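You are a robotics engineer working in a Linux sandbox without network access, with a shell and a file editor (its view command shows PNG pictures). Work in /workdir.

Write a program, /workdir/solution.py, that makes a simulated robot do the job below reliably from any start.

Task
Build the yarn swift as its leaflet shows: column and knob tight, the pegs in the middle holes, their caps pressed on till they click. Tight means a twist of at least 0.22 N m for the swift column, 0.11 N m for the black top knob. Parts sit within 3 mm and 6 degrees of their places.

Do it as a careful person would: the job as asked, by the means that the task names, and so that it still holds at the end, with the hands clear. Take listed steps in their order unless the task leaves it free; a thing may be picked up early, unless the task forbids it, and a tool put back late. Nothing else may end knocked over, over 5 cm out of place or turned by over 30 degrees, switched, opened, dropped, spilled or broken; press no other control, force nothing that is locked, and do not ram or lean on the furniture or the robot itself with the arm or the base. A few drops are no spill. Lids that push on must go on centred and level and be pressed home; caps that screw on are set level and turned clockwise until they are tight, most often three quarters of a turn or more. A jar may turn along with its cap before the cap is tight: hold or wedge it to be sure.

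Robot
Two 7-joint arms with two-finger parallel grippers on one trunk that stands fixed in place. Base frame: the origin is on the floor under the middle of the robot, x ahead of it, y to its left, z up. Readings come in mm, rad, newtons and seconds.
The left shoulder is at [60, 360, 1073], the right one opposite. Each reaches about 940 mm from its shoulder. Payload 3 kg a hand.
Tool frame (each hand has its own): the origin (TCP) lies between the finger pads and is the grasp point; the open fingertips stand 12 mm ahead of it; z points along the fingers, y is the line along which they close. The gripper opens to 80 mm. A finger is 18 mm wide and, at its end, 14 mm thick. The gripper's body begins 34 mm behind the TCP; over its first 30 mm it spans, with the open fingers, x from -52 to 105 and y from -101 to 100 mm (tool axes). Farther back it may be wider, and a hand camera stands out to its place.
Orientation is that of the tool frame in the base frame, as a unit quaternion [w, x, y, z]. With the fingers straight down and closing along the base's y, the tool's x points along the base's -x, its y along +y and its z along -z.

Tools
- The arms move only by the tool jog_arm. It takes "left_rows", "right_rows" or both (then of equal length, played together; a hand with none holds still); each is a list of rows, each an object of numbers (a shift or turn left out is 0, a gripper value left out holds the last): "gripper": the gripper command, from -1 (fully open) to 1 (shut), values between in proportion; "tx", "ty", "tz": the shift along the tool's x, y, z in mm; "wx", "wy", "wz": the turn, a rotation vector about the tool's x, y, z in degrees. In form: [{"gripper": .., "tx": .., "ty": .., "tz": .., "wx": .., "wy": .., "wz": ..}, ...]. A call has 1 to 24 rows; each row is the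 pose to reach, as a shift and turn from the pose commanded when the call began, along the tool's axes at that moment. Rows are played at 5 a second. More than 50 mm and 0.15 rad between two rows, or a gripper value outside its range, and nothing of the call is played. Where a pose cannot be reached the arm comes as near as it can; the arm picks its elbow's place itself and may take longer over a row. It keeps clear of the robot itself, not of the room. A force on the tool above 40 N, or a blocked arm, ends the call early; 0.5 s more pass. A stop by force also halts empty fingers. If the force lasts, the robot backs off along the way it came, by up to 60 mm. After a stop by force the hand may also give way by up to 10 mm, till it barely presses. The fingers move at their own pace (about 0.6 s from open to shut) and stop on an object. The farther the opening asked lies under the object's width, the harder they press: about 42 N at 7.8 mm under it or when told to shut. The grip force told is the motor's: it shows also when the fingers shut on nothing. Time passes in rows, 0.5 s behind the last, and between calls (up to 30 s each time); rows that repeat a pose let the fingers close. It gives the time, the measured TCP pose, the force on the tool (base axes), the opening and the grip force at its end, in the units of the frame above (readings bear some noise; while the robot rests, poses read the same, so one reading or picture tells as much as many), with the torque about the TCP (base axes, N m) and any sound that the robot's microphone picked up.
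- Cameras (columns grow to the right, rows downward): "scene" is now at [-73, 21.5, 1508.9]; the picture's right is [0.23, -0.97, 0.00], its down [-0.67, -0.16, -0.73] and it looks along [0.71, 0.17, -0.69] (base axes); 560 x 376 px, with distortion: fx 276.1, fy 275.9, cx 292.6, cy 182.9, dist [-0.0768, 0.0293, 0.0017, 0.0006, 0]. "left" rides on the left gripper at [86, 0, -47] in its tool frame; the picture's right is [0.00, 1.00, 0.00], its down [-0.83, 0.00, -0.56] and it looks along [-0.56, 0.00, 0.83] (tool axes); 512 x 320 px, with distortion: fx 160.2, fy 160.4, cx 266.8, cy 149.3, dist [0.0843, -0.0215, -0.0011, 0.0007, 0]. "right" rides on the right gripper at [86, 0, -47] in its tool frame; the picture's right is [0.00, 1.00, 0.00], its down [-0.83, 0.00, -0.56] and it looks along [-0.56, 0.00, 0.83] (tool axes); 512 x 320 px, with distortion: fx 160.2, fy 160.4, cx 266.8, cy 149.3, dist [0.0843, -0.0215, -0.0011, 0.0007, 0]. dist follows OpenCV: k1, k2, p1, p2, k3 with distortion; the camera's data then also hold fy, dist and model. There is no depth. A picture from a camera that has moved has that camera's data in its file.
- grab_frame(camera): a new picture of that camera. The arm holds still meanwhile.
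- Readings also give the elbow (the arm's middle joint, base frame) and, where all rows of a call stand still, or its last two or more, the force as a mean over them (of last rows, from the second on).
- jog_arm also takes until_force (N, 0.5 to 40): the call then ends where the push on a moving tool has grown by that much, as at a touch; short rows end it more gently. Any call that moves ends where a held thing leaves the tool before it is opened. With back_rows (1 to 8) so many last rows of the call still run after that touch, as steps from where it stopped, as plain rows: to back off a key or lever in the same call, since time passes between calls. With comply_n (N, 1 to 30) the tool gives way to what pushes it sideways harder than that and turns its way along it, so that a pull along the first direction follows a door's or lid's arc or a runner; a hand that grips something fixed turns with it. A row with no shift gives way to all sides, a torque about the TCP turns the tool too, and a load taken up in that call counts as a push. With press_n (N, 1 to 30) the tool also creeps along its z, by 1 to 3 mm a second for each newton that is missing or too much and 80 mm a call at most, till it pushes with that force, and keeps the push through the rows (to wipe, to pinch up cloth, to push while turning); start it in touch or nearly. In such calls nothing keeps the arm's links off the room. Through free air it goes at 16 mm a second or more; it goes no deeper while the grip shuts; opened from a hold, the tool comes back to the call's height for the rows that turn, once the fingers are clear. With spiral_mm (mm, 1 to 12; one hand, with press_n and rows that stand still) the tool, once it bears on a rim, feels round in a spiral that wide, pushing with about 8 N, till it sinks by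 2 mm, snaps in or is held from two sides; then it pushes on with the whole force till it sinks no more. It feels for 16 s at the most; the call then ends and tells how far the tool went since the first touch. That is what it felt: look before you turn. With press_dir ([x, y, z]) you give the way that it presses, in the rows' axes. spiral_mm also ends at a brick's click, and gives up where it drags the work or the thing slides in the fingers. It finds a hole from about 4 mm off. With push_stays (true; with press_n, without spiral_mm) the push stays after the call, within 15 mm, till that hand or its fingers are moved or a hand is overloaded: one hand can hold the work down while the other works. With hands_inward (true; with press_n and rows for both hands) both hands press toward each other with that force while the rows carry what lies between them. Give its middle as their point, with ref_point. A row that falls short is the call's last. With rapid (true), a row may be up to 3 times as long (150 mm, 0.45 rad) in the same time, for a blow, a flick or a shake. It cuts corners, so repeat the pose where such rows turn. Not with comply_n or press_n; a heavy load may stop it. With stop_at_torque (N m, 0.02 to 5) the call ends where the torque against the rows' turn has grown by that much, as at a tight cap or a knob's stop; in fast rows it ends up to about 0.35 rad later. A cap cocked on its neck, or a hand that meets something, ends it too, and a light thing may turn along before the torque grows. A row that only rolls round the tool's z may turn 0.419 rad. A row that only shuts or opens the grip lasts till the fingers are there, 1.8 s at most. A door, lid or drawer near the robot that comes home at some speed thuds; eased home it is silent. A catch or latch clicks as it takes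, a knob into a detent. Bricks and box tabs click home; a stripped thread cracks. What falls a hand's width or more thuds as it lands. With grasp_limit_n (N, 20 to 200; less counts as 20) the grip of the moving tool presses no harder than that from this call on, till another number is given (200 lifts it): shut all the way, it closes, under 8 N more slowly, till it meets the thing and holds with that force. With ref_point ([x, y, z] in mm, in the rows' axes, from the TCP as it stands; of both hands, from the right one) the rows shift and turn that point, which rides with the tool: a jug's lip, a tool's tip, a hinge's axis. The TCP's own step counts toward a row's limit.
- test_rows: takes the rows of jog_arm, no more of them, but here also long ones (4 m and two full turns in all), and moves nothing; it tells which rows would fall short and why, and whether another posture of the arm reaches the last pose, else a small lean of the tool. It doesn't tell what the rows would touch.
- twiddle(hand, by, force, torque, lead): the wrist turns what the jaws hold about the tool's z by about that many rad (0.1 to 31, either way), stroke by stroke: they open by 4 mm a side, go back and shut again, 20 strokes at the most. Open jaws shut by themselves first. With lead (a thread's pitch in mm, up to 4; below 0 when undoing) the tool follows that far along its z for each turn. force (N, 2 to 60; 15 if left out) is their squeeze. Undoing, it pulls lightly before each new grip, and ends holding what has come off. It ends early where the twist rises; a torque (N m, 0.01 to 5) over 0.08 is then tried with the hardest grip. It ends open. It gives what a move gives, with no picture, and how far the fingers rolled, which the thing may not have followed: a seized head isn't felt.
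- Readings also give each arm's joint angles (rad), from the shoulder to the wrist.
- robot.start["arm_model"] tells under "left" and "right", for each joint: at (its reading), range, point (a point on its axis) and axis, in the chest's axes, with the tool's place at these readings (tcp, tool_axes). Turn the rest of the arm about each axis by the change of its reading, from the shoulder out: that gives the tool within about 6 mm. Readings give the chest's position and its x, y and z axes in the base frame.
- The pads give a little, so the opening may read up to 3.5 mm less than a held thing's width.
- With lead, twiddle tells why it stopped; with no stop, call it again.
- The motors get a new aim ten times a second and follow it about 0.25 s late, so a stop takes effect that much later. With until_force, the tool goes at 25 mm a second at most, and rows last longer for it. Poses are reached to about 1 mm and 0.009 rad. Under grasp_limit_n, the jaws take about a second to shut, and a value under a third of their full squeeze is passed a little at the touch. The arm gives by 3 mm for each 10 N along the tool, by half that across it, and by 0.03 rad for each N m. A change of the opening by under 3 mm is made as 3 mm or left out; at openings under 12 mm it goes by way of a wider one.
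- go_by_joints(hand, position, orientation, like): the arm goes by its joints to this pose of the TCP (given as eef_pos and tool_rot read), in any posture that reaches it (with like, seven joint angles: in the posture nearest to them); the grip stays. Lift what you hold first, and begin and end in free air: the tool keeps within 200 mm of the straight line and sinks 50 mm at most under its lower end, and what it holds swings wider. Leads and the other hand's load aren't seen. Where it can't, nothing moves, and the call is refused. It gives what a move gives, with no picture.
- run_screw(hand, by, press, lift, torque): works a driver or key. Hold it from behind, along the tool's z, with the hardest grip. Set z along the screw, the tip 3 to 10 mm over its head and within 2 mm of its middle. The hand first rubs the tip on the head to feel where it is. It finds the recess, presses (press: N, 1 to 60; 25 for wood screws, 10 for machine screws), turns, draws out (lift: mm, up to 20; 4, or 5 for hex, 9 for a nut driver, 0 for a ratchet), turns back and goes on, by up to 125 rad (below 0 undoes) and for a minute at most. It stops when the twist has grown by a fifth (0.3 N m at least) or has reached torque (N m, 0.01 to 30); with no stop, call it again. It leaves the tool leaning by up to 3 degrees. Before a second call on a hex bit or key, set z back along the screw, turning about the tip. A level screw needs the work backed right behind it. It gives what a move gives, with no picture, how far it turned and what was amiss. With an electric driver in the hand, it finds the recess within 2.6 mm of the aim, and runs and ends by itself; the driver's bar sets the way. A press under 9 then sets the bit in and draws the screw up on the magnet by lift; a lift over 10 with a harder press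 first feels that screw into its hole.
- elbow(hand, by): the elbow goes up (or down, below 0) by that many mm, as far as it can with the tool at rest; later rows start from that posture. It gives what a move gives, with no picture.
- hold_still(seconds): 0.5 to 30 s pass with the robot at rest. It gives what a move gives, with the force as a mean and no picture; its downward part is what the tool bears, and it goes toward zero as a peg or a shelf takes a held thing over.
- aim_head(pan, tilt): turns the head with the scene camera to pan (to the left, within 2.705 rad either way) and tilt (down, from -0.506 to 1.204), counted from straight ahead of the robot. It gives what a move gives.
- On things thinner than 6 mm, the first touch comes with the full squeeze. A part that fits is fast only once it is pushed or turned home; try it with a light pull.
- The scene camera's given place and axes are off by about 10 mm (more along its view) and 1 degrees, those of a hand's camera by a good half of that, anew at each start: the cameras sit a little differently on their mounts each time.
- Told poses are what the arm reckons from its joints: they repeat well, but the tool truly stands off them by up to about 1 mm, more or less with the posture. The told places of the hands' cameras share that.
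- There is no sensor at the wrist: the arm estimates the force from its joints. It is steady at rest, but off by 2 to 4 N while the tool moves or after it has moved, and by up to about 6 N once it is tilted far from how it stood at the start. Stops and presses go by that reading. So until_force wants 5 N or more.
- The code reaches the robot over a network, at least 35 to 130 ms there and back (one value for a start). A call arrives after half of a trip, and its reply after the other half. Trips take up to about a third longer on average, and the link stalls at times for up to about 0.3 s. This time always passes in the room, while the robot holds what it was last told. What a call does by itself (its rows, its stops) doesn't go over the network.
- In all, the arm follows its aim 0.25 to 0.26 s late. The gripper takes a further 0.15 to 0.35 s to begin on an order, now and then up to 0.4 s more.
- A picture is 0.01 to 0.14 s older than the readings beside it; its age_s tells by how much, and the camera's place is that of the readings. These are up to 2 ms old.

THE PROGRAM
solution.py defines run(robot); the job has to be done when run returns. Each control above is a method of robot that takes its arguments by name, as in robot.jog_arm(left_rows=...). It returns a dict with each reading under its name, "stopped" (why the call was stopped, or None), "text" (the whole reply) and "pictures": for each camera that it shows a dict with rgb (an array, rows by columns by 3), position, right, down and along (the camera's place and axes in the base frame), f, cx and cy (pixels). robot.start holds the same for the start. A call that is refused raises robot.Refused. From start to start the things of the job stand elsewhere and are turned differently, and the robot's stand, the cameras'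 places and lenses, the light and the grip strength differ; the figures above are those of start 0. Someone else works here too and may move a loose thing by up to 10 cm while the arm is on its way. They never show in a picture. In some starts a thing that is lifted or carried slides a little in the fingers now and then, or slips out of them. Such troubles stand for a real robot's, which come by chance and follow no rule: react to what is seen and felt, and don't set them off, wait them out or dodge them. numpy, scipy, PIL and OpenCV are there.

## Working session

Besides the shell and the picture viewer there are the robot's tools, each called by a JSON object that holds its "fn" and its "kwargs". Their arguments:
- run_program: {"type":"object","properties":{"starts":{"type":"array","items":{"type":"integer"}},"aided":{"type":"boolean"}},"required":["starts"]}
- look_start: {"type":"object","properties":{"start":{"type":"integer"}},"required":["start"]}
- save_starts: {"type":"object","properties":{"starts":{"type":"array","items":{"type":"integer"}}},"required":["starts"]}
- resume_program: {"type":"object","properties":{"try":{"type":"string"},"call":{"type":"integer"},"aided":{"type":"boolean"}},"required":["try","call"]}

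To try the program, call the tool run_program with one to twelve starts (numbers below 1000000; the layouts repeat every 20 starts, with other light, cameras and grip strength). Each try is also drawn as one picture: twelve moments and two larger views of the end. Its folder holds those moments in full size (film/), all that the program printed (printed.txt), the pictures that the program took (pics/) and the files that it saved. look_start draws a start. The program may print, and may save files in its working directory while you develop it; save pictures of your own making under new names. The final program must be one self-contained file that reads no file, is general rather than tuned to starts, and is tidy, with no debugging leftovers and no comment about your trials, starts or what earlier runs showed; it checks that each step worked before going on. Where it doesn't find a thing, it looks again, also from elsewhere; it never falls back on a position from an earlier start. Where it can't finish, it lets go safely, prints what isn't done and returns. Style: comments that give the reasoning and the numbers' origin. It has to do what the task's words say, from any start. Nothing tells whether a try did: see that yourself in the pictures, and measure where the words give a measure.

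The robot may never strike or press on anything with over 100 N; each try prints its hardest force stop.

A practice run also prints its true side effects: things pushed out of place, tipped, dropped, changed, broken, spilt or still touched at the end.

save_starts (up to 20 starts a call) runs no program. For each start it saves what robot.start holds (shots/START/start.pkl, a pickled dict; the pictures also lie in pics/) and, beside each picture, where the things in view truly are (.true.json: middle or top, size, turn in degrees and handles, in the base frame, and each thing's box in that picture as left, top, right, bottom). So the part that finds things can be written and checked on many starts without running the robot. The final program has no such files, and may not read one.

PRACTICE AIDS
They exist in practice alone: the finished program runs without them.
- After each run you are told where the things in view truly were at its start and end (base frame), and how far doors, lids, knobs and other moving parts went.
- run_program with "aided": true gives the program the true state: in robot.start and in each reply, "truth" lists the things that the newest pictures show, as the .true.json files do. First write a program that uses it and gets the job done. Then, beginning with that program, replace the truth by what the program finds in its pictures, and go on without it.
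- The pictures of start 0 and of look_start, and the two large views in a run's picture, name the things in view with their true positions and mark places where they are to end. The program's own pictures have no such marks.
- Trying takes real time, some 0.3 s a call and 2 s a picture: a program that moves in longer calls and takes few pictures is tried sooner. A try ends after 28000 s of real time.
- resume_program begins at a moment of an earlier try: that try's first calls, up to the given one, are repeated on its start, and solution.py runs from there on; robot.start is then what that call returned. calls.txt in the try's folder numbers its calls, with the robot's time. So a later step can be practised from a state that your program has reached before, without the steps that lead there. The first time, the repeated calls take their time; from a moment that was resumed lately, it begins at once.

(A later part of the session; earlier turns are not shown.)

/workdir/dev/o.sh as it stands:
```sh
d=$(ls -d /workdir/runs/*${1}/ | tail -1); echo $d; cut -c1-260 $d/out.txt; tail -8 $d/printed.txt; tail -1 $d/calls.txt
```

```bash
cd /workdir && sh dev/o.sh | grep -v refit | tail -170 | cut -c1-170
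```

```text
     glide z 86.5 lag -0.4 F[1.9 0.8 -1.0] op 9.1  
     glide z 84.5 lag 0.1 F[1.1 -0.5 -0.1] op 9.1  
   feel_in True searches 0
     glide z 84.8 lag -0.1 F[1.7 0.2 -1.4] op 9.1  
     glide z 84.4 lag 2.0 F[0.4 0.2 3.0] op 9.1  
     roll 270 tw -0.14 lag 1.9 op 9.1
   swift studd d[-0.3 0.2 0.2] y0.0 0.48/53 cross d[0.1 0.3 0.3] y0.2 0.43/83 colum d[-0.2 -0.1 0.2] 0.39/150
     glide z 83.6 lag 2.1 F[-0.2 0.6 4.0] op 9.1  
     roll 270 tw -0.10 lag 2.1 op 9.1
   swift studd d[-0.7 -0.3 0.0] y-0.1 0.46/52 cross d[-0.2 -0.0 0.0] y0.3 0.42/84 colum d[-0.7 -0.7 0.1] 0.39/152
     glide z 83.5 lag 2.8 F[-1.5 2.2 7.3] op 9.1  
     roll 270 tw 0.05 lag 2.8 op 9.1
   swift studd d[-0.6 -0.4 0.2] y-0.3 0.42/50 cross d[-0.0 -0.1 0.4] y0.3 0.43/84 colum d[-0.6 -0.9 0.4] 0.39/150
     glide z 82.1 lag 2.3 F[0.2 0.0 4.7] op 9.1  
     roll 270 tw -0.07 lag 2.5 op 9.1
   swift studd d[0.3 -0.3 0.1] y-0.1 0.42/51 cross d[-0.3 -0.1 0.2] y0.2 0.42/85 colum d[0.4 -0.6 0.3] 0.43/133
     glide z 81.1 lag 2.4 F[1.1 -0.5 4.1] op 9.1  
     roll 270 tw -0.14 lag 2.2 op 9.1
   swift studd d[0.4 -0.5 0.2] y-0.1 0.49/57 cross d[-0.4 -0.1 0.1] y0.2 0.40/88 colum d[0.3 -0.7 0.2] 0.42/123
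     glide z 68.0 lag 8.5 F[-2.2 0.8 15.2] op 44.1  
     roll 6 tw -0.06 lag 8.2 op 31.9
     roll 6 tw 0.03 lag 8.2 op 31.9
     roll 6 tw 0.05 lag 8.2 op 31.9
     roll 6 tw 0.00 lag 8.2 op 31.9
     roll 6 tw -0.06 lag 8.2 op 31.9
     roll 6 tw 0.12 lag 8.2 op 31.9
     roll 6 tw 0.15 lag 8.2 op 31.9
     mean twist 0.10
     roll 6 tw 0.14 lag 8.3 op 31.9
     mean twist 0.12
     roll 6 tw 0.13 lag 8.3 op 31.9
     mean twist 0.05
     roll 6 tw 0.04 lag 8.4 op 31.9
     roll 6 tw 0.02 lag 8.4 op 31.9
     roll 6 tw 0.05 lag 8.4 op 31.9
     roll 6 tw -0.19 lag 8.4 op 31.9
     roll 6 tw -0.02 lag 8.4 op 31.9
     roll 6 tw 0.08 lag 8.4 op 31.9
     roll 6 tw 0.04 lag 8.3 op 31.9
     roll 6 tw 0.31 lag 8.3 op 31.9
     mean twist 0.20
     roll 6 tw 0.21 lag 8.2 op 31.9
     mean twist 0.04
     roll 6 tw 0.46 lag 8.2 op 31.9
     mean twist 0.21
     roll 6 tw 0.09 lag 8.2 op 31.9
     roll 6 tw 0.04 lag 8.2 op 31.9
     roll 6 tw 0.34 lag 8.3 op 31.9
     mean twist 0.16
     roll 6 tw 0.36 lag 8.2 op 31.9
     mean twist 0.17
     roll 6 tw 0.13 lag 8.2 op 31.9
     mean twist -0.03
     roll 6 tw 0.12 lag 8.3 op 31.9
     roll 6 tw 0.30 lag 8.3 op 31.9
     mean twist 0.15
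     roll 6 tw 0.08 lag 8.2 op 31.9
     roll 6 tw 0.19 lag 8.2 op 31.9
     mean twist 0.06
     roll 6 tw 0.25 lag 8.2 op 31.9
     mean twist 0.02
     roll 6 tw 0.07 lag 8.3 op 31.9
     roll 6 tw 0.08 lag 8.2 op 31.9
     roll 6 tw 0.07 lag 8.2 op 31.9
     roll 6 tw 0.21 lag 8.3 op 31.9
     mean twist 0.11
     roll 6 tw 0.23 lag 8.3 op 31.9
     mean twist 0.07
     roll 6 tw 0.27 lag 8.2 op 31.9
     mean twist -0.02
     roll 6 tw 0.12 lag 8.2 op 31.9
     roll 6 tw 0.17 lag 8.2 op 31.9
     mean twist 0.01
     roll 6 tw 0.04 lag 8.3 op 31.9
     roll 6 tw 0.10 lag 8.3 op 31.9
     roll 6 tw 0.21 lag 8.2 op 31.9
     mean twist 0.08
     roll 6 tw 0.26 lag 8.2 op 31.9
     mean twist 0.07
     roll 6 tw 0.11 lag 8.2 op 31.9
     roll 6 tw 0.24 lag 8.1 op 31.9
     mean twist 0.01
     roll 6 tw 0.30 lag 8.1 op 31.9
     mean twist 0.14
   swift studd d[-0.0 0.3 0.2] y0.4 0.44/56 cross d[-0.0 0.5 0.3] y0.4 0.41/88 colum d[0.1 0.2 0.1] 0.46/124
     glide z 67.8 lag 8.1 F[-3.1 4.4 15.2] op 44.1  
     roll 6 tw 0.24 lag 8.2 op 31.9
     mean twist 0.06
     roll 6 tw 0.20 lag 8.2 op 31.9
     mean twist 0.00
     roll 6 tw 0.28 lag 8.1 op 31.9
     mean twist 0.11
     roll 6 tw 0.14 lag 8.1 op 31.9
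     mean twist -0.01
     roll 6 tw 0.34 lag 8.1 op 31.9
     mean twist 0.20
     roll 6 tw 0.35 lag 8.2 op 31.9
     mean twist 0.16
     roll 6 tw 0.26 lag 8.2 op 31.9
     mean twist 0.12
     roll 6 tw 0.13 lag 8.2 op 31.9
     mean twist 0.00
     roll 6 tw 0.21 lag 8.2 op 31.9
     mean twist 0.09
     roll 6 tw 0.08 lag 8.2 op 31.9
     roll 6 tw -0.04 lag 8.2 op 31.9
     roll 6 tw 0.07 lag 8.2 op 31.9
     roll 6 tw 0.12 lag 8.2 op 31.9
     roll 6 tw 0.32 lag 8.2 op 31.9
     mean twist 0.19
     roll 6 tw 0.22 lag 8.2 op 31.9
     mean twist 0.07
     roll 6 tw 0.39 lag 8.1 op 31.9
     mean twist 0.26
     roll 6 tw 0.45 lag 8.2 op 31.9
     mean twist 0.32
   swift studd d[0.2 -0.2 0.3] y0.1 0.63/77 cross d[1.0 -0.4 0.4] y0.3 0.61/61 colum d[0.2 0.0 0.3] 0.39/135
#526 t=671 l mount white ring t0 268,439>185,298
   load white d[0.5 -0.7 0.3] in hand [0.3 -0.0 12.6] 0.44/52
   swift studd d[-0.3 -0.9 0.1] y0.2 0.66/69 cross d[0.4 -1.3 0.1] y0.5 0.55/53 colum d[-0.4 -0.7 -0.1] 0.41/110
   load white d[0.0 -0.3 0.2] in hand [0.3 -0.0 12.5] 0.54/52
   swift studd d[-0.2 -0.6 0.3] y0.1 0.69/147 cross d[0.6 -0.9 0.4] y0.3 0.55/107 colum d[-0.4 -0.4 0.2] 0.41/187
   aim error (tool xy) [0.1 -0.3] tilts 0 0 elbow [43.1 122.7 -44.3]
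     glide z 103.4 lag 0.2 F[1.2 -1.1 1.7] op 30.0  
     glide z 101.0 lag 0.3 F[1.6 -0.4 1.9] op 30.0  
     glide z 98.2 lag -0.0 F[2.1 -0.2 1.3] op 30.0  
   feel_in True searches 0
     glide z 74.8 lag -0.4 F[2.7 -0.5 0.8] op 30.0  
   swift cross d[0.8 -0.8 0.2] y0.4 0.58/60 colum d[-0.1 -0.4 -0.0] 0.23/114 white d[0.9 -0.2 -0.1] 0.57/21
#547 t=700 l mount pale arm t0 191,518>184,297
   load pale  d[0.7 0.2 1.0] y-0.2 in hand [0.8 0.2 12.2] 0.55/139
   swift cross d[0.0 -0.6 -0.0] y0.5 0.55/37 colum d[-0.6 -0.5 -0.2] 0.33/77 white d[0.1 -0.2 -0.1] 0.29/16
   load pale  d[-0.3 -0.0 1.6] y-0.2 in hand [0.8 0.1 12.1] 0.59/139
   swift cross d[0.1 -0.6 0.0] y0.4 0.59/93 colum d[-0.6 -0.5 -0.1] 0.33/77 white d[0.2 -0.2 -0.1] 0.29/16
   aim error (tool xy) [-0.5 -0.0] tilts 0 0 elbow [50.0 145.0 -64.3]
     glide z 102.5 lag -0.0 F[0.7 0.8 0.4] op 25.8  
     glide z 100.1 lag 0.1 F[0.8 0.3 0.3] op 25.8  
     glide z 97.6 lag 0.1 F[0.3 0.1 0.0] op 25.8  
   feel_in True searches 0
     glide z 80.4 lag -0.1 F[1.0 0.1 0.4] op 25.8  
   swift colum d[-0.6 -0.4 0.1] 0.33/68 white d[0.4 -0.4 0.1] 0.00/4 pale  d[0.2 -0.2 0.5] y0.3 0.66/170
#568 t=729 l mount dark arm t0 270,589>184,298
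   load dark  d[0.8 -0.0 0.9] y-0.4 in hand [-0.1 0.1 21.5] 0.62/160
   swift colum d[-0.4 -0.2 0.0] 0.30/67 white d[0.6 -0.2 0.0] 0.00/0 pale  d[0.3 -0.1 0.1] y0.4 0.59/155
   load dark  d[0.2 0.1 1.1] y-0.4 in hand [-0.0 0.1 21.4] 0.70/158
   swift colum d[-0.2 -0.5 0.0] 0.29/65 white d[0.8 -0.5 0.0] 0.00/0 pale  d[0.3 -0.1 0.2] y0.4 t1/0 0.62/326
   aim error (tool xy) [0.8 -0.7] tilts 0 0 elbow [38.4 106.8 -32.5]
     glide z 107.1 lag 0.1 F[0.7 0.1 -1.1] op 25.8  
     glide z 104.3 lag -0.2 F[1.0 0.4 -1.3] op 25.8  
     glide z 102.0 lag -0.0 F[1.7 1.0 -1.2] op 25.8  
   feel_in True searches 0
     glide z 100.4 lag -0.1 F[1.3 1.0 -1.2] op 25.8  
     glide z 109.5 lag 12.8 F[-3.8 2.9 24.6] op 16.7  
#590 Traceback (most recent call last):
  File "/workdir/dev/drive.py", line 77, in drive
    dump((B,r.n),'state_%d.pkl'%r.n); B.step()
                                      ~~~~~~^^
  File "/workdir/dev/sol.py", line 2045, in step
    {"mount": self.mount, "carry": self.carry, "drag": self.drag}[move.how](move)
    ~~~~~~~~~~~~~~~~~~~~~~~~~~~~~~~~~~~~~~~~~~~~~~~~~~~~~~~~~~~~~~~~~~~~~~~^^^^^^
  File "/workdir/dev/drive.py", line 40, in g
    out=f(s,*a,**k)
  File "/workdir/dev/sol.py", line 2028, in mount
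    self.press_home(hand, seat)
    ~~~~~~~~~~~~~~~^^^^^^^^^^^^
  File "/workdir/dev/sol.py", line 1981, in press_home
    raise Trouble(f"the {bar.kind.name} doesn't go flush")
sol.Trouble: the dark arm doesn't go flush

590 763.2 s jog_arm
```

```bash
cd /workdir; ls; ls dev; ls src 2>/dev/null || ls dev/src
```

```text
dev
pics
runs
shots
solution.py
src
start0
view
__pycache__
build.sh
cal.pkl
cal0.py
cal6.pkl
col.pkl
cols.pkl
corners.pkl
corners.py
drive.py
far.py
lay.py
lay0.pkl
lay1.pkl
lay10.pkl
lay11.pkl
lay12.pkl
lay13.pkl
lay14.pkl
lay15.pkl
lay16.pkl
lay17.pkl
lay18.pkl
lay19.pkl
lay2.pkl
lay3.pkl
lay4.pkl
lay5.pkl
lay6.pkl
lay7.pkl
lay8.pkl
lay9.pkl
logv.py
m2.py
m3.py
meas.py
mont.py
nb.py
nb2.py
o.sh
pl.sh
plan_all.py
reach.py
rec.py
sol.py
t.py
t_all.py
t_b2.py
t_bench.py
t_cal.py
t_col.py
t_col2.py
t_col3.py
t_col4.py
t_dbg.py
t_far.py
t_far2.py
t_find.py
t_hold.py
t_nb.py
t_plan.py
t_prof.py
t_room.py
t_run.py
t_sv.py
t_table.py
t_why.py
truth.py
v0.py
vt.py
x2.py
xlib.py
a_head.py
b_parts.py
c_view.py
d_fit.py
e_table.py
f_find.py
g_arm.py
h_room.py
i_plan.py
j_swift.py
k_survey.py
l_skills.py
m_build.py
```

```bash
cd /workdir; cat src/a_head.py src/b_parts.py src/c_view.py src/d_fit.py
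```

```text
"""Builds the yarn swift in the order of its leaflet.

Lengths are in mm and angles in rad.  A pose is a 4x4 matrix in the robot's base frame.
"""
import copy
import functools
import itertools
import math
from dataclasses import dataclass

import cv2
import numpy as np
from numpy.linalg import inv
from scipy.spatial.distance import cdist
from scipy.spatial.transform import Rotation

HANDS = ("left", "right")
UP = np.array([0.0, 0.0, 1.0])
DEG = math.pi / 180

# The bench, measured in rectified pictures.  Its frame has the origin at the front right
# corner of the top, x toward the wall and y to the left.
TABLE_Z = 745.0
TABLE_DEPTH, TABLE_WIDTH = 500.0, 670.0
LEAFLET_X, LEAFLET_Y = 371.0, (139.0, 561.0)    # the foot of the leaflet, which leans back


class Trouble(Exception):
    """A step did not work out; the message says what was seen or felt."""


# ---------------------------------------------------------------------------- geometry

def dot(a, b):
    return np.einsum("...i,...i->...", a, b)[..., None]


def cross(a, b):
    """As np.cross, but far quicker on small arrays."""
    return a[..., [1, 2, 0]] * b[..., [2, 0, 1]] - a[..., [2, 0, 1]] * b[..., [1, 2, 0]]


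def unit(v):
    return v / (np.sqrt(dot(v, v)) + 1e-12)


def heading(angle):
    return np.array([math.cos(angle), math.sin(angle), 0.0])


def wrap(angle, period=2 * math.pi):
    return (angle + period / 2) % period - period / 2


def rot(vector):
    """Rotation matrix of a rotation vector."""
    return cv2.Rodrigues(np.asarray(vector, float))[0]


def rotvec(matrix):
    return Rotation.from_matrix(matrix[:3, :3]).as_rotvec()


def pose(position=(0, 0, 0), rotation=None):
    m = np.eye(4)
    m[:3, 3] = position
    if rotation is not None:
        m[:3, :3] = rotation
    return m


def flat(x, y, yaw=0.0, z=TABLE_Z):
    """Pose of something that stands upright."""
    return pose((x, y, z), rot(UP * yaw))


def apply(m, points):
    return np.asarray(points, float) @ m[:3, :3].T + m[:3, 3]


def shifted(m, shift):
    return pose(shift) @ m


def raised(m, height):
    return shifted(m, UP * height)


def yaw_of(m):
    return math.atan2(m[1, 0], m[0, 0])


def tilt_of(m):
    return math.acos(np.clip(m[2, 2], -1, 1))


def apart(a, b):
    """Level distance between two poses."""
    return float(np.linalg.norm(a[:2, 3] - b[:2, 3]))


# ---------------------------------------------------------------------------- the parts

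class Shape:
    """Samples of a part's edges, to be matched with pictures, and the solids that it is made
    of.  The origin lies under its middle; a bar runs along x."""

    def __init__(self):
        self.rows, self.solids = [], []

    def edges(self, points, tangents, first, second, marked=False, coloured=True):
        """Samples between two faces with these normals.  They show where one face is turned
        away; `marked` ones, such as the rim of a dark hole, show anyway."""
        # Corners are rounded off, and at the bottom they also fade into the part's shadow.
        bevel = -0.35 if marked else np.where(points[..., 2:] == 0, 0.8, 0.2)
        points = points - bevel * unit(first + second)
        columns = np.broadcast_arrays(points, tangents, first, second, [marked, coloured, 0.0])
        self.rows.append(np.stack(columns, -2).reshape(-1, 5, 3))
        table = np.concatenate(self.rows)
        self.points, self.tangents, self.first, self.second = table[:, :4].transpose(1, 0, 2)
        self.marked, self.coloured = table[:, 4, :2].T > 0

    def lathe(self, profile, x=0.0, coloured=True):
        """Adds an upright round piece from its (radius, height) profile, bottom first."""
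        turn = np.arange(32) * math.pi / 16
        out, before, after = (np.array([heading(a + d) for a in turn])
                              for d in (0, -math.pi / 32, math.pi / 32))
        around, centre = np.cross(UP, out), np.array([x, 0.0, 0.0])
        profile = np.array([(0, profile[0][1]), *profile, (0, profile[-1][1])], float)
        ways = unit(np.diff(profile, axis=0))
        for k in range(1, len(ways)):
            (r, z), (end_r, end_z), (a, b), (c, d) = *profile[k:k + 2], *ways[k - 1:k + 1]
            if a * d - b * c > 0:
                self.edges(centre + r * out + z * UP, around, b * out - a * UP, d * out - c * UP,
                           coloured=coloured)
            if end_z > z:
                for along in spaced(end_z - z, 2.5):
                    self.edges(centre + (r + along * c / d) * out + (z + along) * UP,
                               c * out + d * UP, d * before - c * UP, d * after - c * UP,
                               coloured=coloured)
                r = (r + end_r) / 2
                self.solids.append((centre + (-r, -r, z), centre + (r, r, end_z), True))
        return self

    def bar(self, length, width, height, notch=0.0):
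        """Adds a bar with a half-deep notch that wide, on top or (below 0) underneath."""
        end, side, gap = length / 2, width / 2, abs(notch) / 2
        outline = [(-end, 0), (end, 0), (end, height), (-end, height)]
        if notch:
            level = height if notch > 0 else 0
            cut = [(gap, level), (gap, height / 2), (-gap, height / 2), (-gap, level)]
            outline = (outline[:3] + cut + outline[3:] if notch > 0
                       else outline[:1] + cut[::-1] + outline[1:])
            floor = height / 2 * (notch < 0)
            self.solids.append(((-gap, -side, floor), (gap, side, floor + height / 2), False))
        self.solids += [((-end, -side, 0), (-gap, side, height), False),
                        ((gap, -side, 0), (end, side, height), False)]
        corners, y = np.insert(np.array(outline, float), 1, 0, axis=1), np.array([0, 1.0, 0])
        steps = np.roll(corners, -1, 0) - corners
        normals = np.cross(unit(steps), -y)
        for k, corner in enumerate(corners):
            if np.dot(steps[k], normals[k - 1]) < 0:
                self.edges(corner + np.outer(spaced(width, 4) - side, y), y, normals[k - 1],
                           normals[k])
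            line = corner + np.outer(spaced(np.linalg.norm(steps[k]), 6), unit(steps[k]))
            for sign in (1, -1):
                self.edges(line + sign * side * y, unit(steps[k]), sign * y, normals[k])
        return self

    def holes(self, radius, height, *places):
        out = np.array([heading(a) for a in np.arange(12) * math.pi / 6])
        for x in places:
            self.edges((x, 0, height) + radius * out, np.cross(UP, out), UP, -out, marked=True)
        return self

    def rim(self, *corners):
        """Adds the edges of a level top, clockwise from corner to corner."""
        corners = np.insert(np.array(corners, float), 2, 0, axis=1)
        for corner, step in zip(corners, np.diff(corners, axis=0)):
            line = corner + np.outer(spaced(np.linalg.norm(step), 8), unit(step))
            self.edges(line, unit(step), UP, np.cross(UP, unit(step)), marked=True)
        return self


def spaced(length, step):
    count = max(1, round(length / step))
    return (np.arange(count) + 0.5) * length / count


@dataclass(eq=False)
class Kind:
    name: str
    shape: Shape
    colour: str
    size: tuple          # length, width, height
    grip_height: float   # of the TCP over the part's bottom
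    grip_width: float

    @property
    def is_bar(self):
        return self.size[0] > 100


# Sizes were measured in calibrated close pictures.  The fingertips stand 12 ahead of the TCP,
# so a grip height of 12.7 takes a flat part with the tips just off the table.  The bars that
# lap over another one are held high, since the tips come down on that other bar.
HOLE_PLACES = [side * x for x in (85, 115, 145) for side in (1, -1)]
PEG_CIRCLE, RACK_PITCH = 115.0, 42.0
RACK_HOLES = RACK_PITCH * np.array([-1.5, -0.5, 0.5, 1.5])
STUDDED_FOOT = Kind("studded foot", Shape().bar(240, 36, 22, 37).lathe([(4, 11), (4, 34)],
                                                                       coloured=False),
                    "orange", (240, 36, 22), 15, 36)
CROSS_FOOT = Kind("cross foot", Shape().bar(240, 36, 22, -37).holes(4.5, 22, 0),
                  "orange", (240, 36, 22), 24, 36)
COLUMN = Kind("column", Shape().lathe([(17, 0), (17, 12), (13, 22), (13, 28), (17, 37), (17, 40)])
              .lathe([(5, 40), (5, 71), (3, 71), (3, 80)], coloured=False),
              "brown", (34, 34, 80), 58, 10)
RING = Kind("white ring", Shape().lathe([(16, 0), (16, 6)]).holes(5.4, 6, 0),
            "white", (32, 32, 6), 12.7, 32)
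PALE_ARM = Kind("pale arm", Shape().bar(320, 26, 20, 26.8).holes(4.4, 20, *HOLE_PLACES)
                .holes(5.4, 10, 0), "pale", (320, 26, 20), 12.7, 26)
DARK_ARM = Kind("dark arm", Shape().bar(320, 26, 20, -26.8).holes(4.4, 20, *HOLE_PLACES)
                .holes(5.4, 20, 0), "brown", (320, 26, 20), 22, 26)
WASHER = Kind("brass washer", Shape().lathe([(12, 0), (12, 4)]).holes(5.4, 4, 0),
              "brass", (24, 24, 4), 12.5, 24)
KNOB = Kind("black knob", Shape().lathe([(11.4, 0), (11.4, 10), (15.8, 14), (15.8, 22), (11, 25)]),
            "black", (32, 32, 25), 22, 32)
PEG = Kind("peg", Shape().lathe([(4, 0), (4, 12), (7, 12), (7, 71.7), (4, 71.7), (4, 80)]),
           "pale", (14, 14, 80), 57, 14)
CAP = Kind("green cap", Shape().lathe([(11, 0), (12, 3), (12, 12), (9.5, 16), (6.5, 18)]),
           "green", (24, 24, 18), 13, 24)
RACK = Kind("peg rack", Shape().bar(168, 30, 18), "orange", (168, 30, 18), 0, 0)
LEAFLET = Kind("leaflet", Shape().bar(4, 422, 308), None, (4, 422, 308), 0, 0)
BENCH = Kind("bench", Shape().rim((450, 0), (0, 0), (0, TABLE_WIDTH), (450, TABLE_WIDTH)),
             None, (TABLE_DEPTH, TABLE_WIDTH, 0), 0, 0)


@dataclass(eq=False)
class Thing:
    kind: Kind
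    pose: np.ndarray
    present: bool = True    # False for a seat that is still empty

    @property
    def place(self):
        return self.pose[:3, 3]


# ---------------------------------------------------------------------------- pictures

# Nominal seat of a hand's camera in the tool frame (columns: right, down, along).
_S, _C = math.sin(34.2 * DEG), math.cos(34.2 * DEG)
NOMINAL_MOUNT = pose((85.9, 0, -47.5), np.array([[0, 1, 0], [-_C, 0, -_S], [-_S, 0, _C]]).T)

# Colours against the bench's grey top, as measured on the parts under many lights: the hue (the
# direction of log(G/B), log(R/G) in degrees) with how far a pixel strays from it, and then
# ranges of saturation and log brightness, which differ between lit and shaded faces.
COLOURS = {"white": (35, 0.03, ((-0.04, 0.06), (0.32, 1.0))),
           "black": (35, 0.04, ((-0.1, 0.08), (-3.0, -0.9))),
           "pale": (34, 0.025, ((0.17, 0.45), (0.15, 1.0)), ((0.36, 0.6), (-1.3, 0.2))),
           "orange": (45, 0.04, ((0.55, 0.85), (-1.3, 0.2))),
           "brown": (57, 0.035, ((0.33, 0.62), (-2.2, -0.3))),
           "brass": (20, 0.06, ((0.6, 1.2), (-1.0, 0.4)), ((0.45, 0.8), (0.0, 0.6))),
           "green": (-34, 0.07, ((0.42, 0.8), (-1.5, 0.3)))}


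def segments_hit_box(start, ends, low, high, is_round=False):
    """Which segments from one start to many ends pass through an axis-aligned box, or through
    the upright cylinder inside it."""
    step = ends - start + 1e-9
    a, b = (low - start) / step, (high - start) / step
    near, far = np.minimum(a, b).T, np.maximum(a, b).T
    enter = np.maximum(np.maximum(near[0], near[1]), np.maximum(near[2], 0))
    leave = np.minimum(np.minimum(far[0], far[1]), np.minimum(far[2], 1))
    hit = enter < leave
    if is_round:
        start, step = (start - np.add(low, high) / 2)[:2], step[..., :2]
        nearest = np.clip(-(step @ start) / (step ** 2).sum(-1), enter, leave)
        hit &= np.linalg.norm(start + nearest[..., None] * step, axis=-1) < (high[0] - low[0]) / 2
    return hit


class View:
    """One picture and where it was taken from.  A hand's camera is placed by the tool's pose
    and the hand's calibrated mount, so a better mount corrects older pictures too."""

    def __init__(self, picture, hand=None):
        self.rgb = picture["rgb"].astype(np.float32)
        self.lens = (picture["f"], picture.get("fy", picture["f"]), picture["cx"], picture["cy"])
        self.dist = tuple(picture.get("dist", (0, 0, 0, 0, 0)))
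        self.hand, self.tones, self.colours, self.load = hand, None, {}, []
        if hand is None:
            axes = np.array([picture[k] for k in ("right", "down", "along")]).T
            self.camera, self.own = pose(picture["position"], axes), np.zeros(self.rgb.shape[:2])
        else:
            self.tool, self.opening = hand.pose.copy(), hand.opening
            if hand.load:
                self.load = [Thing(hand.load.kind, self.tool @ hand.load.pose)]
            self.remount()

    def remount(self):
        """Places the camera and masks the gripper's own fingers and palm."""
        self.camera, self.own = self.tool @ self.hand.mount, np.zeros(self.rgb.shape[:2], np.uint8)
        half = self.opening / 2
        pieces = [((-22, 22), (y, y + 25), (-70, -33)) for y in range(0, 100, 25)]
        pieces += [((-10, 10), (half - 0.5, half + 16), (-8, 13)),
                   ((-11, 11), (half + 1, half + 24), (-22, -6)),
                   ((-12, 12), (half, half + 28), (-40, -20))]
        for piece, side in itertools.product(pieces, (1, -1)):
            corners = np.array(list(itertools.product(*piece))) * (1, side, 1)
            uv = self.project(apply(self.tool, corners))[0].round().astype(np.int32)
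            cv2.fillConvexPoly(self.own, cv2.convexHull(uv), 1)

    def project(self, points):
        """Pixels of points in the room, and which of them the picture shows."""
        (fx, fy, cx, cy), (k1, k2, p1, p2, k3) = self.lens, self.dist
        q = (points - self.camera[:3, 3]) @ self.camera[:3, :3]
        depth = np.maximum(q[..., 2], 5.0)
        x, y = q[..., 0] / depth, q[..., 1] / depth
        # The lens model folds back beyond about 60 degrees off the axis.
        r2 = np.minimum(x * x + y * y, 2.9)
        bend = 1 + r2 * (k1 + r2 * (k2 + r2 * k3))
        u = (x * bend + 2 * p1 * x * y + p2 * (r2 + 2 * x * x)) * fx + cx
        v = (y * bend + p1 * (r2 + 2 * y * y) + 2 * p2 * x * y) * fy + cy
        rows, columns = self.own.shape
        shown = (q[..., 2] > 10) & (r2 < 2.9) & (u > 2) & (v > 2) & (u < columns - 3) & (v < rows - 3)
        shown &= self.own[(v * shown).astype(int), (u * shown).astype(int)] == 0
        return np.stack([u, v], -1), shown

    def sample(self, uv, image=None):
        uv = np.clip(uv, -9, 2000).astype(np.float32)
        return cv2.remap(self.rgb if image is None else image, uv[..., 0], uv[..., 1],
                         cv2.INTER_LINEAR, borderMode=cv2.BORDER_REPLICATE)

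    def balance(self, bench):
        """Takes the bench's grey top as the reference for exposure and colour cast.  The light
        changes across the bench, so the reference starts as the less reddish half of what shows
        within the top's outline and then follows what is like it from place to place."""
        light = np.log(self.rgb + 8)
        tones = np.stack([light[..., 0] - light[..., 1], light[..., 1] - light[..., 2],
                          light.mean(-1)], -1)
        points = plane_grid(bench.frame, (10, 490), (10, 660), 18).reshape(-1, 3)
        uv, shown = self.project(points)
        shown &= ~hidden_by(bench.leaflet, self.camera[:3, 3], points, 8.0)
        nodes = np.mgrid[8:tones.shape[1]:16, 8:tones.shape[0]:16].T
        uv = uv[shown] if shown.sum() > 15 else nodes.reshape(-1, 2)
        top = self.sample(uv[None], tones)[0]
        grey = np.median(top[top[:, 0] <= np.percentile(top[:, 0], 45)], 0)
        for places in (uv, uv, uv, nodes.reshape(-1, 2)):
            trust = np.exp(-0.5 * (((top - grey) / (0.04, 0.05, 0.3)) ** 2).sum(-1)) + 1e-5
            weight = trust / (1 + cdist(places, uv, "sqeuclidean") / 30 ** 2) ** 3
            grey = weight @ top / weight.sum(1, keepdims=True)
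        grey = grey.reshape(*nodes.shape[:2], 3).astype(np.float32)
        self.tones, self.colours = tones - cv2.resize(grey, tones.shape[1::-1]), {}
        return self

    def likeness(self, colour):
        """How well each pixel fits a colour, from 0 to 1."""
        if colour not in self.colours:
            hue, stray, *faces = COLOURS[colour]
            red, green, light = cv2.split(self.tones)
            c, s = math.cos(hue * DEG), math.sin(hue * DEG)
            saturation, aside = c * green + s * red, c * red - s * green
            off = np.min([np.hypot((saturation - saturation.clip(*strong)) / 0.04,
                                   (light - light.clip(*bright)) / 0.08)
                          for strong, bright in faces], 0)
            self.colours[colour] = np.clip((4 - np.hypot(off, aside / stray)) / 3, 0, 1)
        return self.colours[colour]

    def rectify(self, points, image=None):
        """The picture resampled at a grid of points, and where that is valid."""
        uv, shown = self.project(points)
        return self.sample(uv, image), shown


def plane_grid(frame, x_range, y_range, step, height=0.0):
    """Points on a level plane of a frame; rows follow its x and columns its y."""
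    x, y = np.meshgrid(np.arange(*x_range, step), np.arange(*y_range, step), indexing="ij")
    return apply(frame, np.stack([x, y, np.full_like(x, height, float)], -1))


# ---------------------------------------------------------------------------- fitting shapes

def hidden_by(thing, eye, points, grow):
    """Which points a thing, grown by so much, hides from the eye."""
    into = inv(thing.pose)
    eye, points = apply(into, eye), apply(into, points)
    hidden = np.zeros(len(points), bool)
    length, width, height = thing.kind.size
    near = segments_hit_box(eye, points, (-length / 2 - grow, -width / 2 - grow, -grow),
                            (length / 2 + grow, width / 2 + grow, height + 12 + grow))
    if near.any():
        for low, high, is_round in thing.kind.shape.solids:
            hidden[near] |= segments_hit_box(eye, points[near], np.subtract(low, grow),
                                             np.add(high, grow), is_round)
    return hidden


def may_hide(scene, eye, thing):
    """The other things that come near enough to the line of sight to hide some of a thing."""
    others = [t for t in scene if t is not thing]
    centres = np.array([t.place + t.pose[:3, 2] * t.kind.size[2] / 2 for t in [thing, *others]]) - eye
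    radii = np.array([math.hypot(*t.kind.size) / 2 for t in [thing, *others]])
    along = np.clip(centres @ centres[0] / (centres[0] @ centres[0]), 0, 1)
    near = np.linalg.norm(centres - along[:, None] * centres[0], axis=1) < radii + radii[0]
    return itertools.compress(others, near[1:])


class Outline:
    """The edge samples of a thing that should show in a view: where they are in the room and
    in the picture, and which way is out of the thing there."""

    def __init__(self, view, thing, scene):
        shape, eye, turn = thing.kind.shape, view.camera[:3, 3], thing.pose[:3, :3].T
        sight = unit(apply(inv(thing.pose), eye) - shape.points)
        first, second = dot(sight, shape.first)[:, 0], dot(sight, shape.second)[:, 0]
        index = np.flatnonzero(np.where(shape.marked, first > 0.25, first * second < 0))
        points = apply(thing.pose, shape.points[index])
        out = unit(shape.first + shape.second)[index] @ turn
        uv, keep = view.project(points)
        if keep.any():
            keep &= ~hidden_by(thing, eye, points + 1.3 * out, 0.0)
            for other in may_hide(scene + view.load, eye, thing):
                keep &= ~hidden_by(other, eye, points + 2.2 * out, 0.7)
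        index, out = index[keep], out[keep]
        self.view, self.colour, self.points, self.uv = view, thing.kind.colour, points[keep], uv[keep]
        self.coloured, self.marked = shape.coloured[index], shape.marked[index]
        # How the picture's point moves with the point in the room, in pixels per mm.
        nearby = view.project(self.points[:, None] + np.eye(3) / 4)[0]
        self.slope = 4 * (nearby - self.uv[:, None]).transpose(0, 2, 1)
        out[self.marked] = shape.second[index][self.marked] @ turn
        along, out = (np.einsum("nij,nj->ni", self.slope, v)
                      for v in (shape.tangents[index] @ turn, out))
        across = unit(along)[:, ::-1] * (1, -1)
        self.normal = across * np.sign(dot(across, out))

    def profiles(self, steps, image=None):
        """The picture along a short line out through each sample."""
        line = self.uv[:, None] + steps[:, None] * self.normal[:, None]
        along = (self.normal[:, ::-1] * (1, -1))[:, None]
        return sum(self.view.sample(line + k * along, image) for k in (-1, 0, 1)) / 3

    def measure(self, reach):
        """How far out of the drawn outline the picture's edge lies, and a weight for that.
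        From afar the edge is where the part's colour ends; near by, it is the steepest change."""
        if reach > 3 and self.colour:
            steps = np.arange(-reach - 3, reach + 3.01, 0.5)
            total = np.cumsum(self.profiles(steps, self.view.likeness(self.colour)), 1)
            change = (2 * total[:, 5:-5] - total[:, :-10] - total[:, 10:]).clip(0) / 5
            steps, faint = steps[5:-5] + 0.25, 0.3
            change *= (self.coloured & ~self.marked)[:, None]
        else:
            steps = np.arange(-reach - 1, reach + 1.01, 0.25)
            profile = self.profiles(steps)
            change = np.linalg.norm(profile[:, 6:] - profile[:, :-6], axis=2)
            steps, faint = steps[3:-3], 6 + 0.12 * profile.mean((1, 2))
        middle = change[:, 1:-1]
        peak = (middle >= change[:, :-2]) & (middle > change[:, 2:])
        best = (middle * peak * np.exp(-0.5 * (steps[1:-1] / (0.8 * reach)) ** 2)).argmax(1)
        rows = np.arange(len(best))
        a, b, c = (change[rows, best + k] for k in range(3))
        between = np.clip((a - c) / (a - 2 * b + c - 1e-6), -2, 2) * (steps[1] - steps[0]) / 2
        return steps[best + 1] + between, peak[rows, best] * b ** 2 / (b ** 2 + faint ** 2)


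def support(views, thing, scene):
    """How well the pictures bear a thing out (0 to 1), and how many pixels of its outline they
    should show: edges where it ends, and its colour just inside them."""
    edges = colour = seen = 0.0
    for view in views:
        outline = Outline(view, thing, scene)
        if len(outline.uv):
            # Near views count more: they show more pixels of it.
            share = view.lens[0] / np.linalg.norm(outline.points - view.camera[:3, 3], axis=1)
            offset, weight = outline.measure(2)
            inside = outline.profiles(np.array([-1.8]), view.likeness(outline.colour))[:, 0]
            edges += share @ (weight * np.exp(-0.5 * (offset / 0.8) ** 2))
            colour += share @ np.where(outline.coloured, inside, 0.7)
            seen += share.sum()
    return edges * colour / (seen + 4) ** 2, seen


def tint(views, thing, scene):
    """How much of a thing's colour shows just inside its outline; a coarser test."""
    inside = [outline.profiles(np.array([-3.0]), outline.view.likeness(outline.colour))[:, 0]
              for outline in (Outline(view, thing, scene) for view in views) if len(outline.uv)]
    return np.concatenate([[0], *inside]).mean()


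def best_fit(views, groups, scene, play, schedules):
    """Tries several series of reaches and keeps the fit that the pictures bear out best.  The
    long reaches go by colour, which can mislead when the start was good already."""
    things = list(dict.fromkeys(itertools.chain(*groups)))
    before, fits = [thing.pose for thing in things], []
    for reaches in schedules:
        for thing, m in zip(things, before):
            thing.pose = m
        adjust(views, groups, scene, play, reaches=reaches)
        fits.append((sum(support(views, thing, scene)[0] for thing in things if thing.present),
                     [thing.pose for thing in things]))
    for thing, m in zip(things, max(fits, key=lambda fit: fit[0])[1]):
        thing.pose = m


def moved(m, step, frame):
    """A pose after a shift and turn given in some frame."""
    return frame @ pose(step[:3], rot(step[3:])) @ inv(frame) @ m


def levers(outline, frame):
    """Outward motion of the outline's pixels for each shift and turn in a frame."""
    push = np.einsum("ni,nij->nj", outline.normal, outline.slope) @ frame[:3, :3]
    return np.hstack([push, np.cross(apply(inv(frame), outline.points), push)])


def adjust(views, groups, scene, play, hand=None, reaches=(3, 2, 2, 1.5)):
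    """Moves rigid groups of things till their outlines lie on the pictures' edges.  `play` is
    how far each may be off, as three shifts and three turns in its first thing's frame; groups
    may lie within each other.  With a hand, its camera's mount is fitted as well."""
    mount_play = np.array([6, 6, 6, DEG, DEG, DEG]) * (hand is not None)
    # The last unknown is how much blur fattens every outline, in pixels.
    scale = np.concatenate([*np.broadcast_to(play, (len(groups), 6)), mount_play, [0.15]])
    things = [thing for thing in dict.fromkeys(itertools.chain(*groups)) if thing.present]
    total = np.zeros(len(scale))
    for reach in reaches:
        rows, offsets, weights = [np.zeros((0, len(scale)))], [[]], [[]]
        for view, thing in itertools.product(views, things):
            outline = Outline(view, thing, scene)
            if len(outline.uv):
                row = np.ones((len(outline.uv), len(scale)))
                for k, group in enumerate(groups):
                    row[:, 6 * k:6 * k + 6] = levers(outline, group[0].pose) if thing in group else 0
                row[:, -7:-1] = -levers(outline, view.camera) * (view.hand is hand)
                offset, weight = outline.measure(reach)
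                rows.append(row * scale)
                offsets.append(offset)
                weights.append(weight)
        rows, offsets, weights = map(np.concatenate, (rows, offsets, weights))
        total[-1], step = 0, np.zeros(len(scale))
        for spread in (reach, reach / 2, reach / 4, reach / 4):
            # Edges scatter by about 0.2 px, but neighbours err alike: 0.5 px allows for that.
            weight = weights / (1 + ((offsets - rows @ step) / spread) ** 2) ** 2 / 0.5 ** 2
            normal = (rows.T * weight) @ rows + np.eye(len(scale))
            step = np.linalg.solve(normal, rows.T @ (weight * offsets) - total)
        total += step
        step *= scale
        for k, group in enumerate(groups):
            frame = group[0].pose
            for thing in group:
                thing.pose = moved(thing.pose, step[6 * k:6 * k + 6], frame)
        if hand is not None:
            hand.mount = moved(hand.mount, step[-7:-1], hand.mount)
            for view in views:
                view.remount()
```

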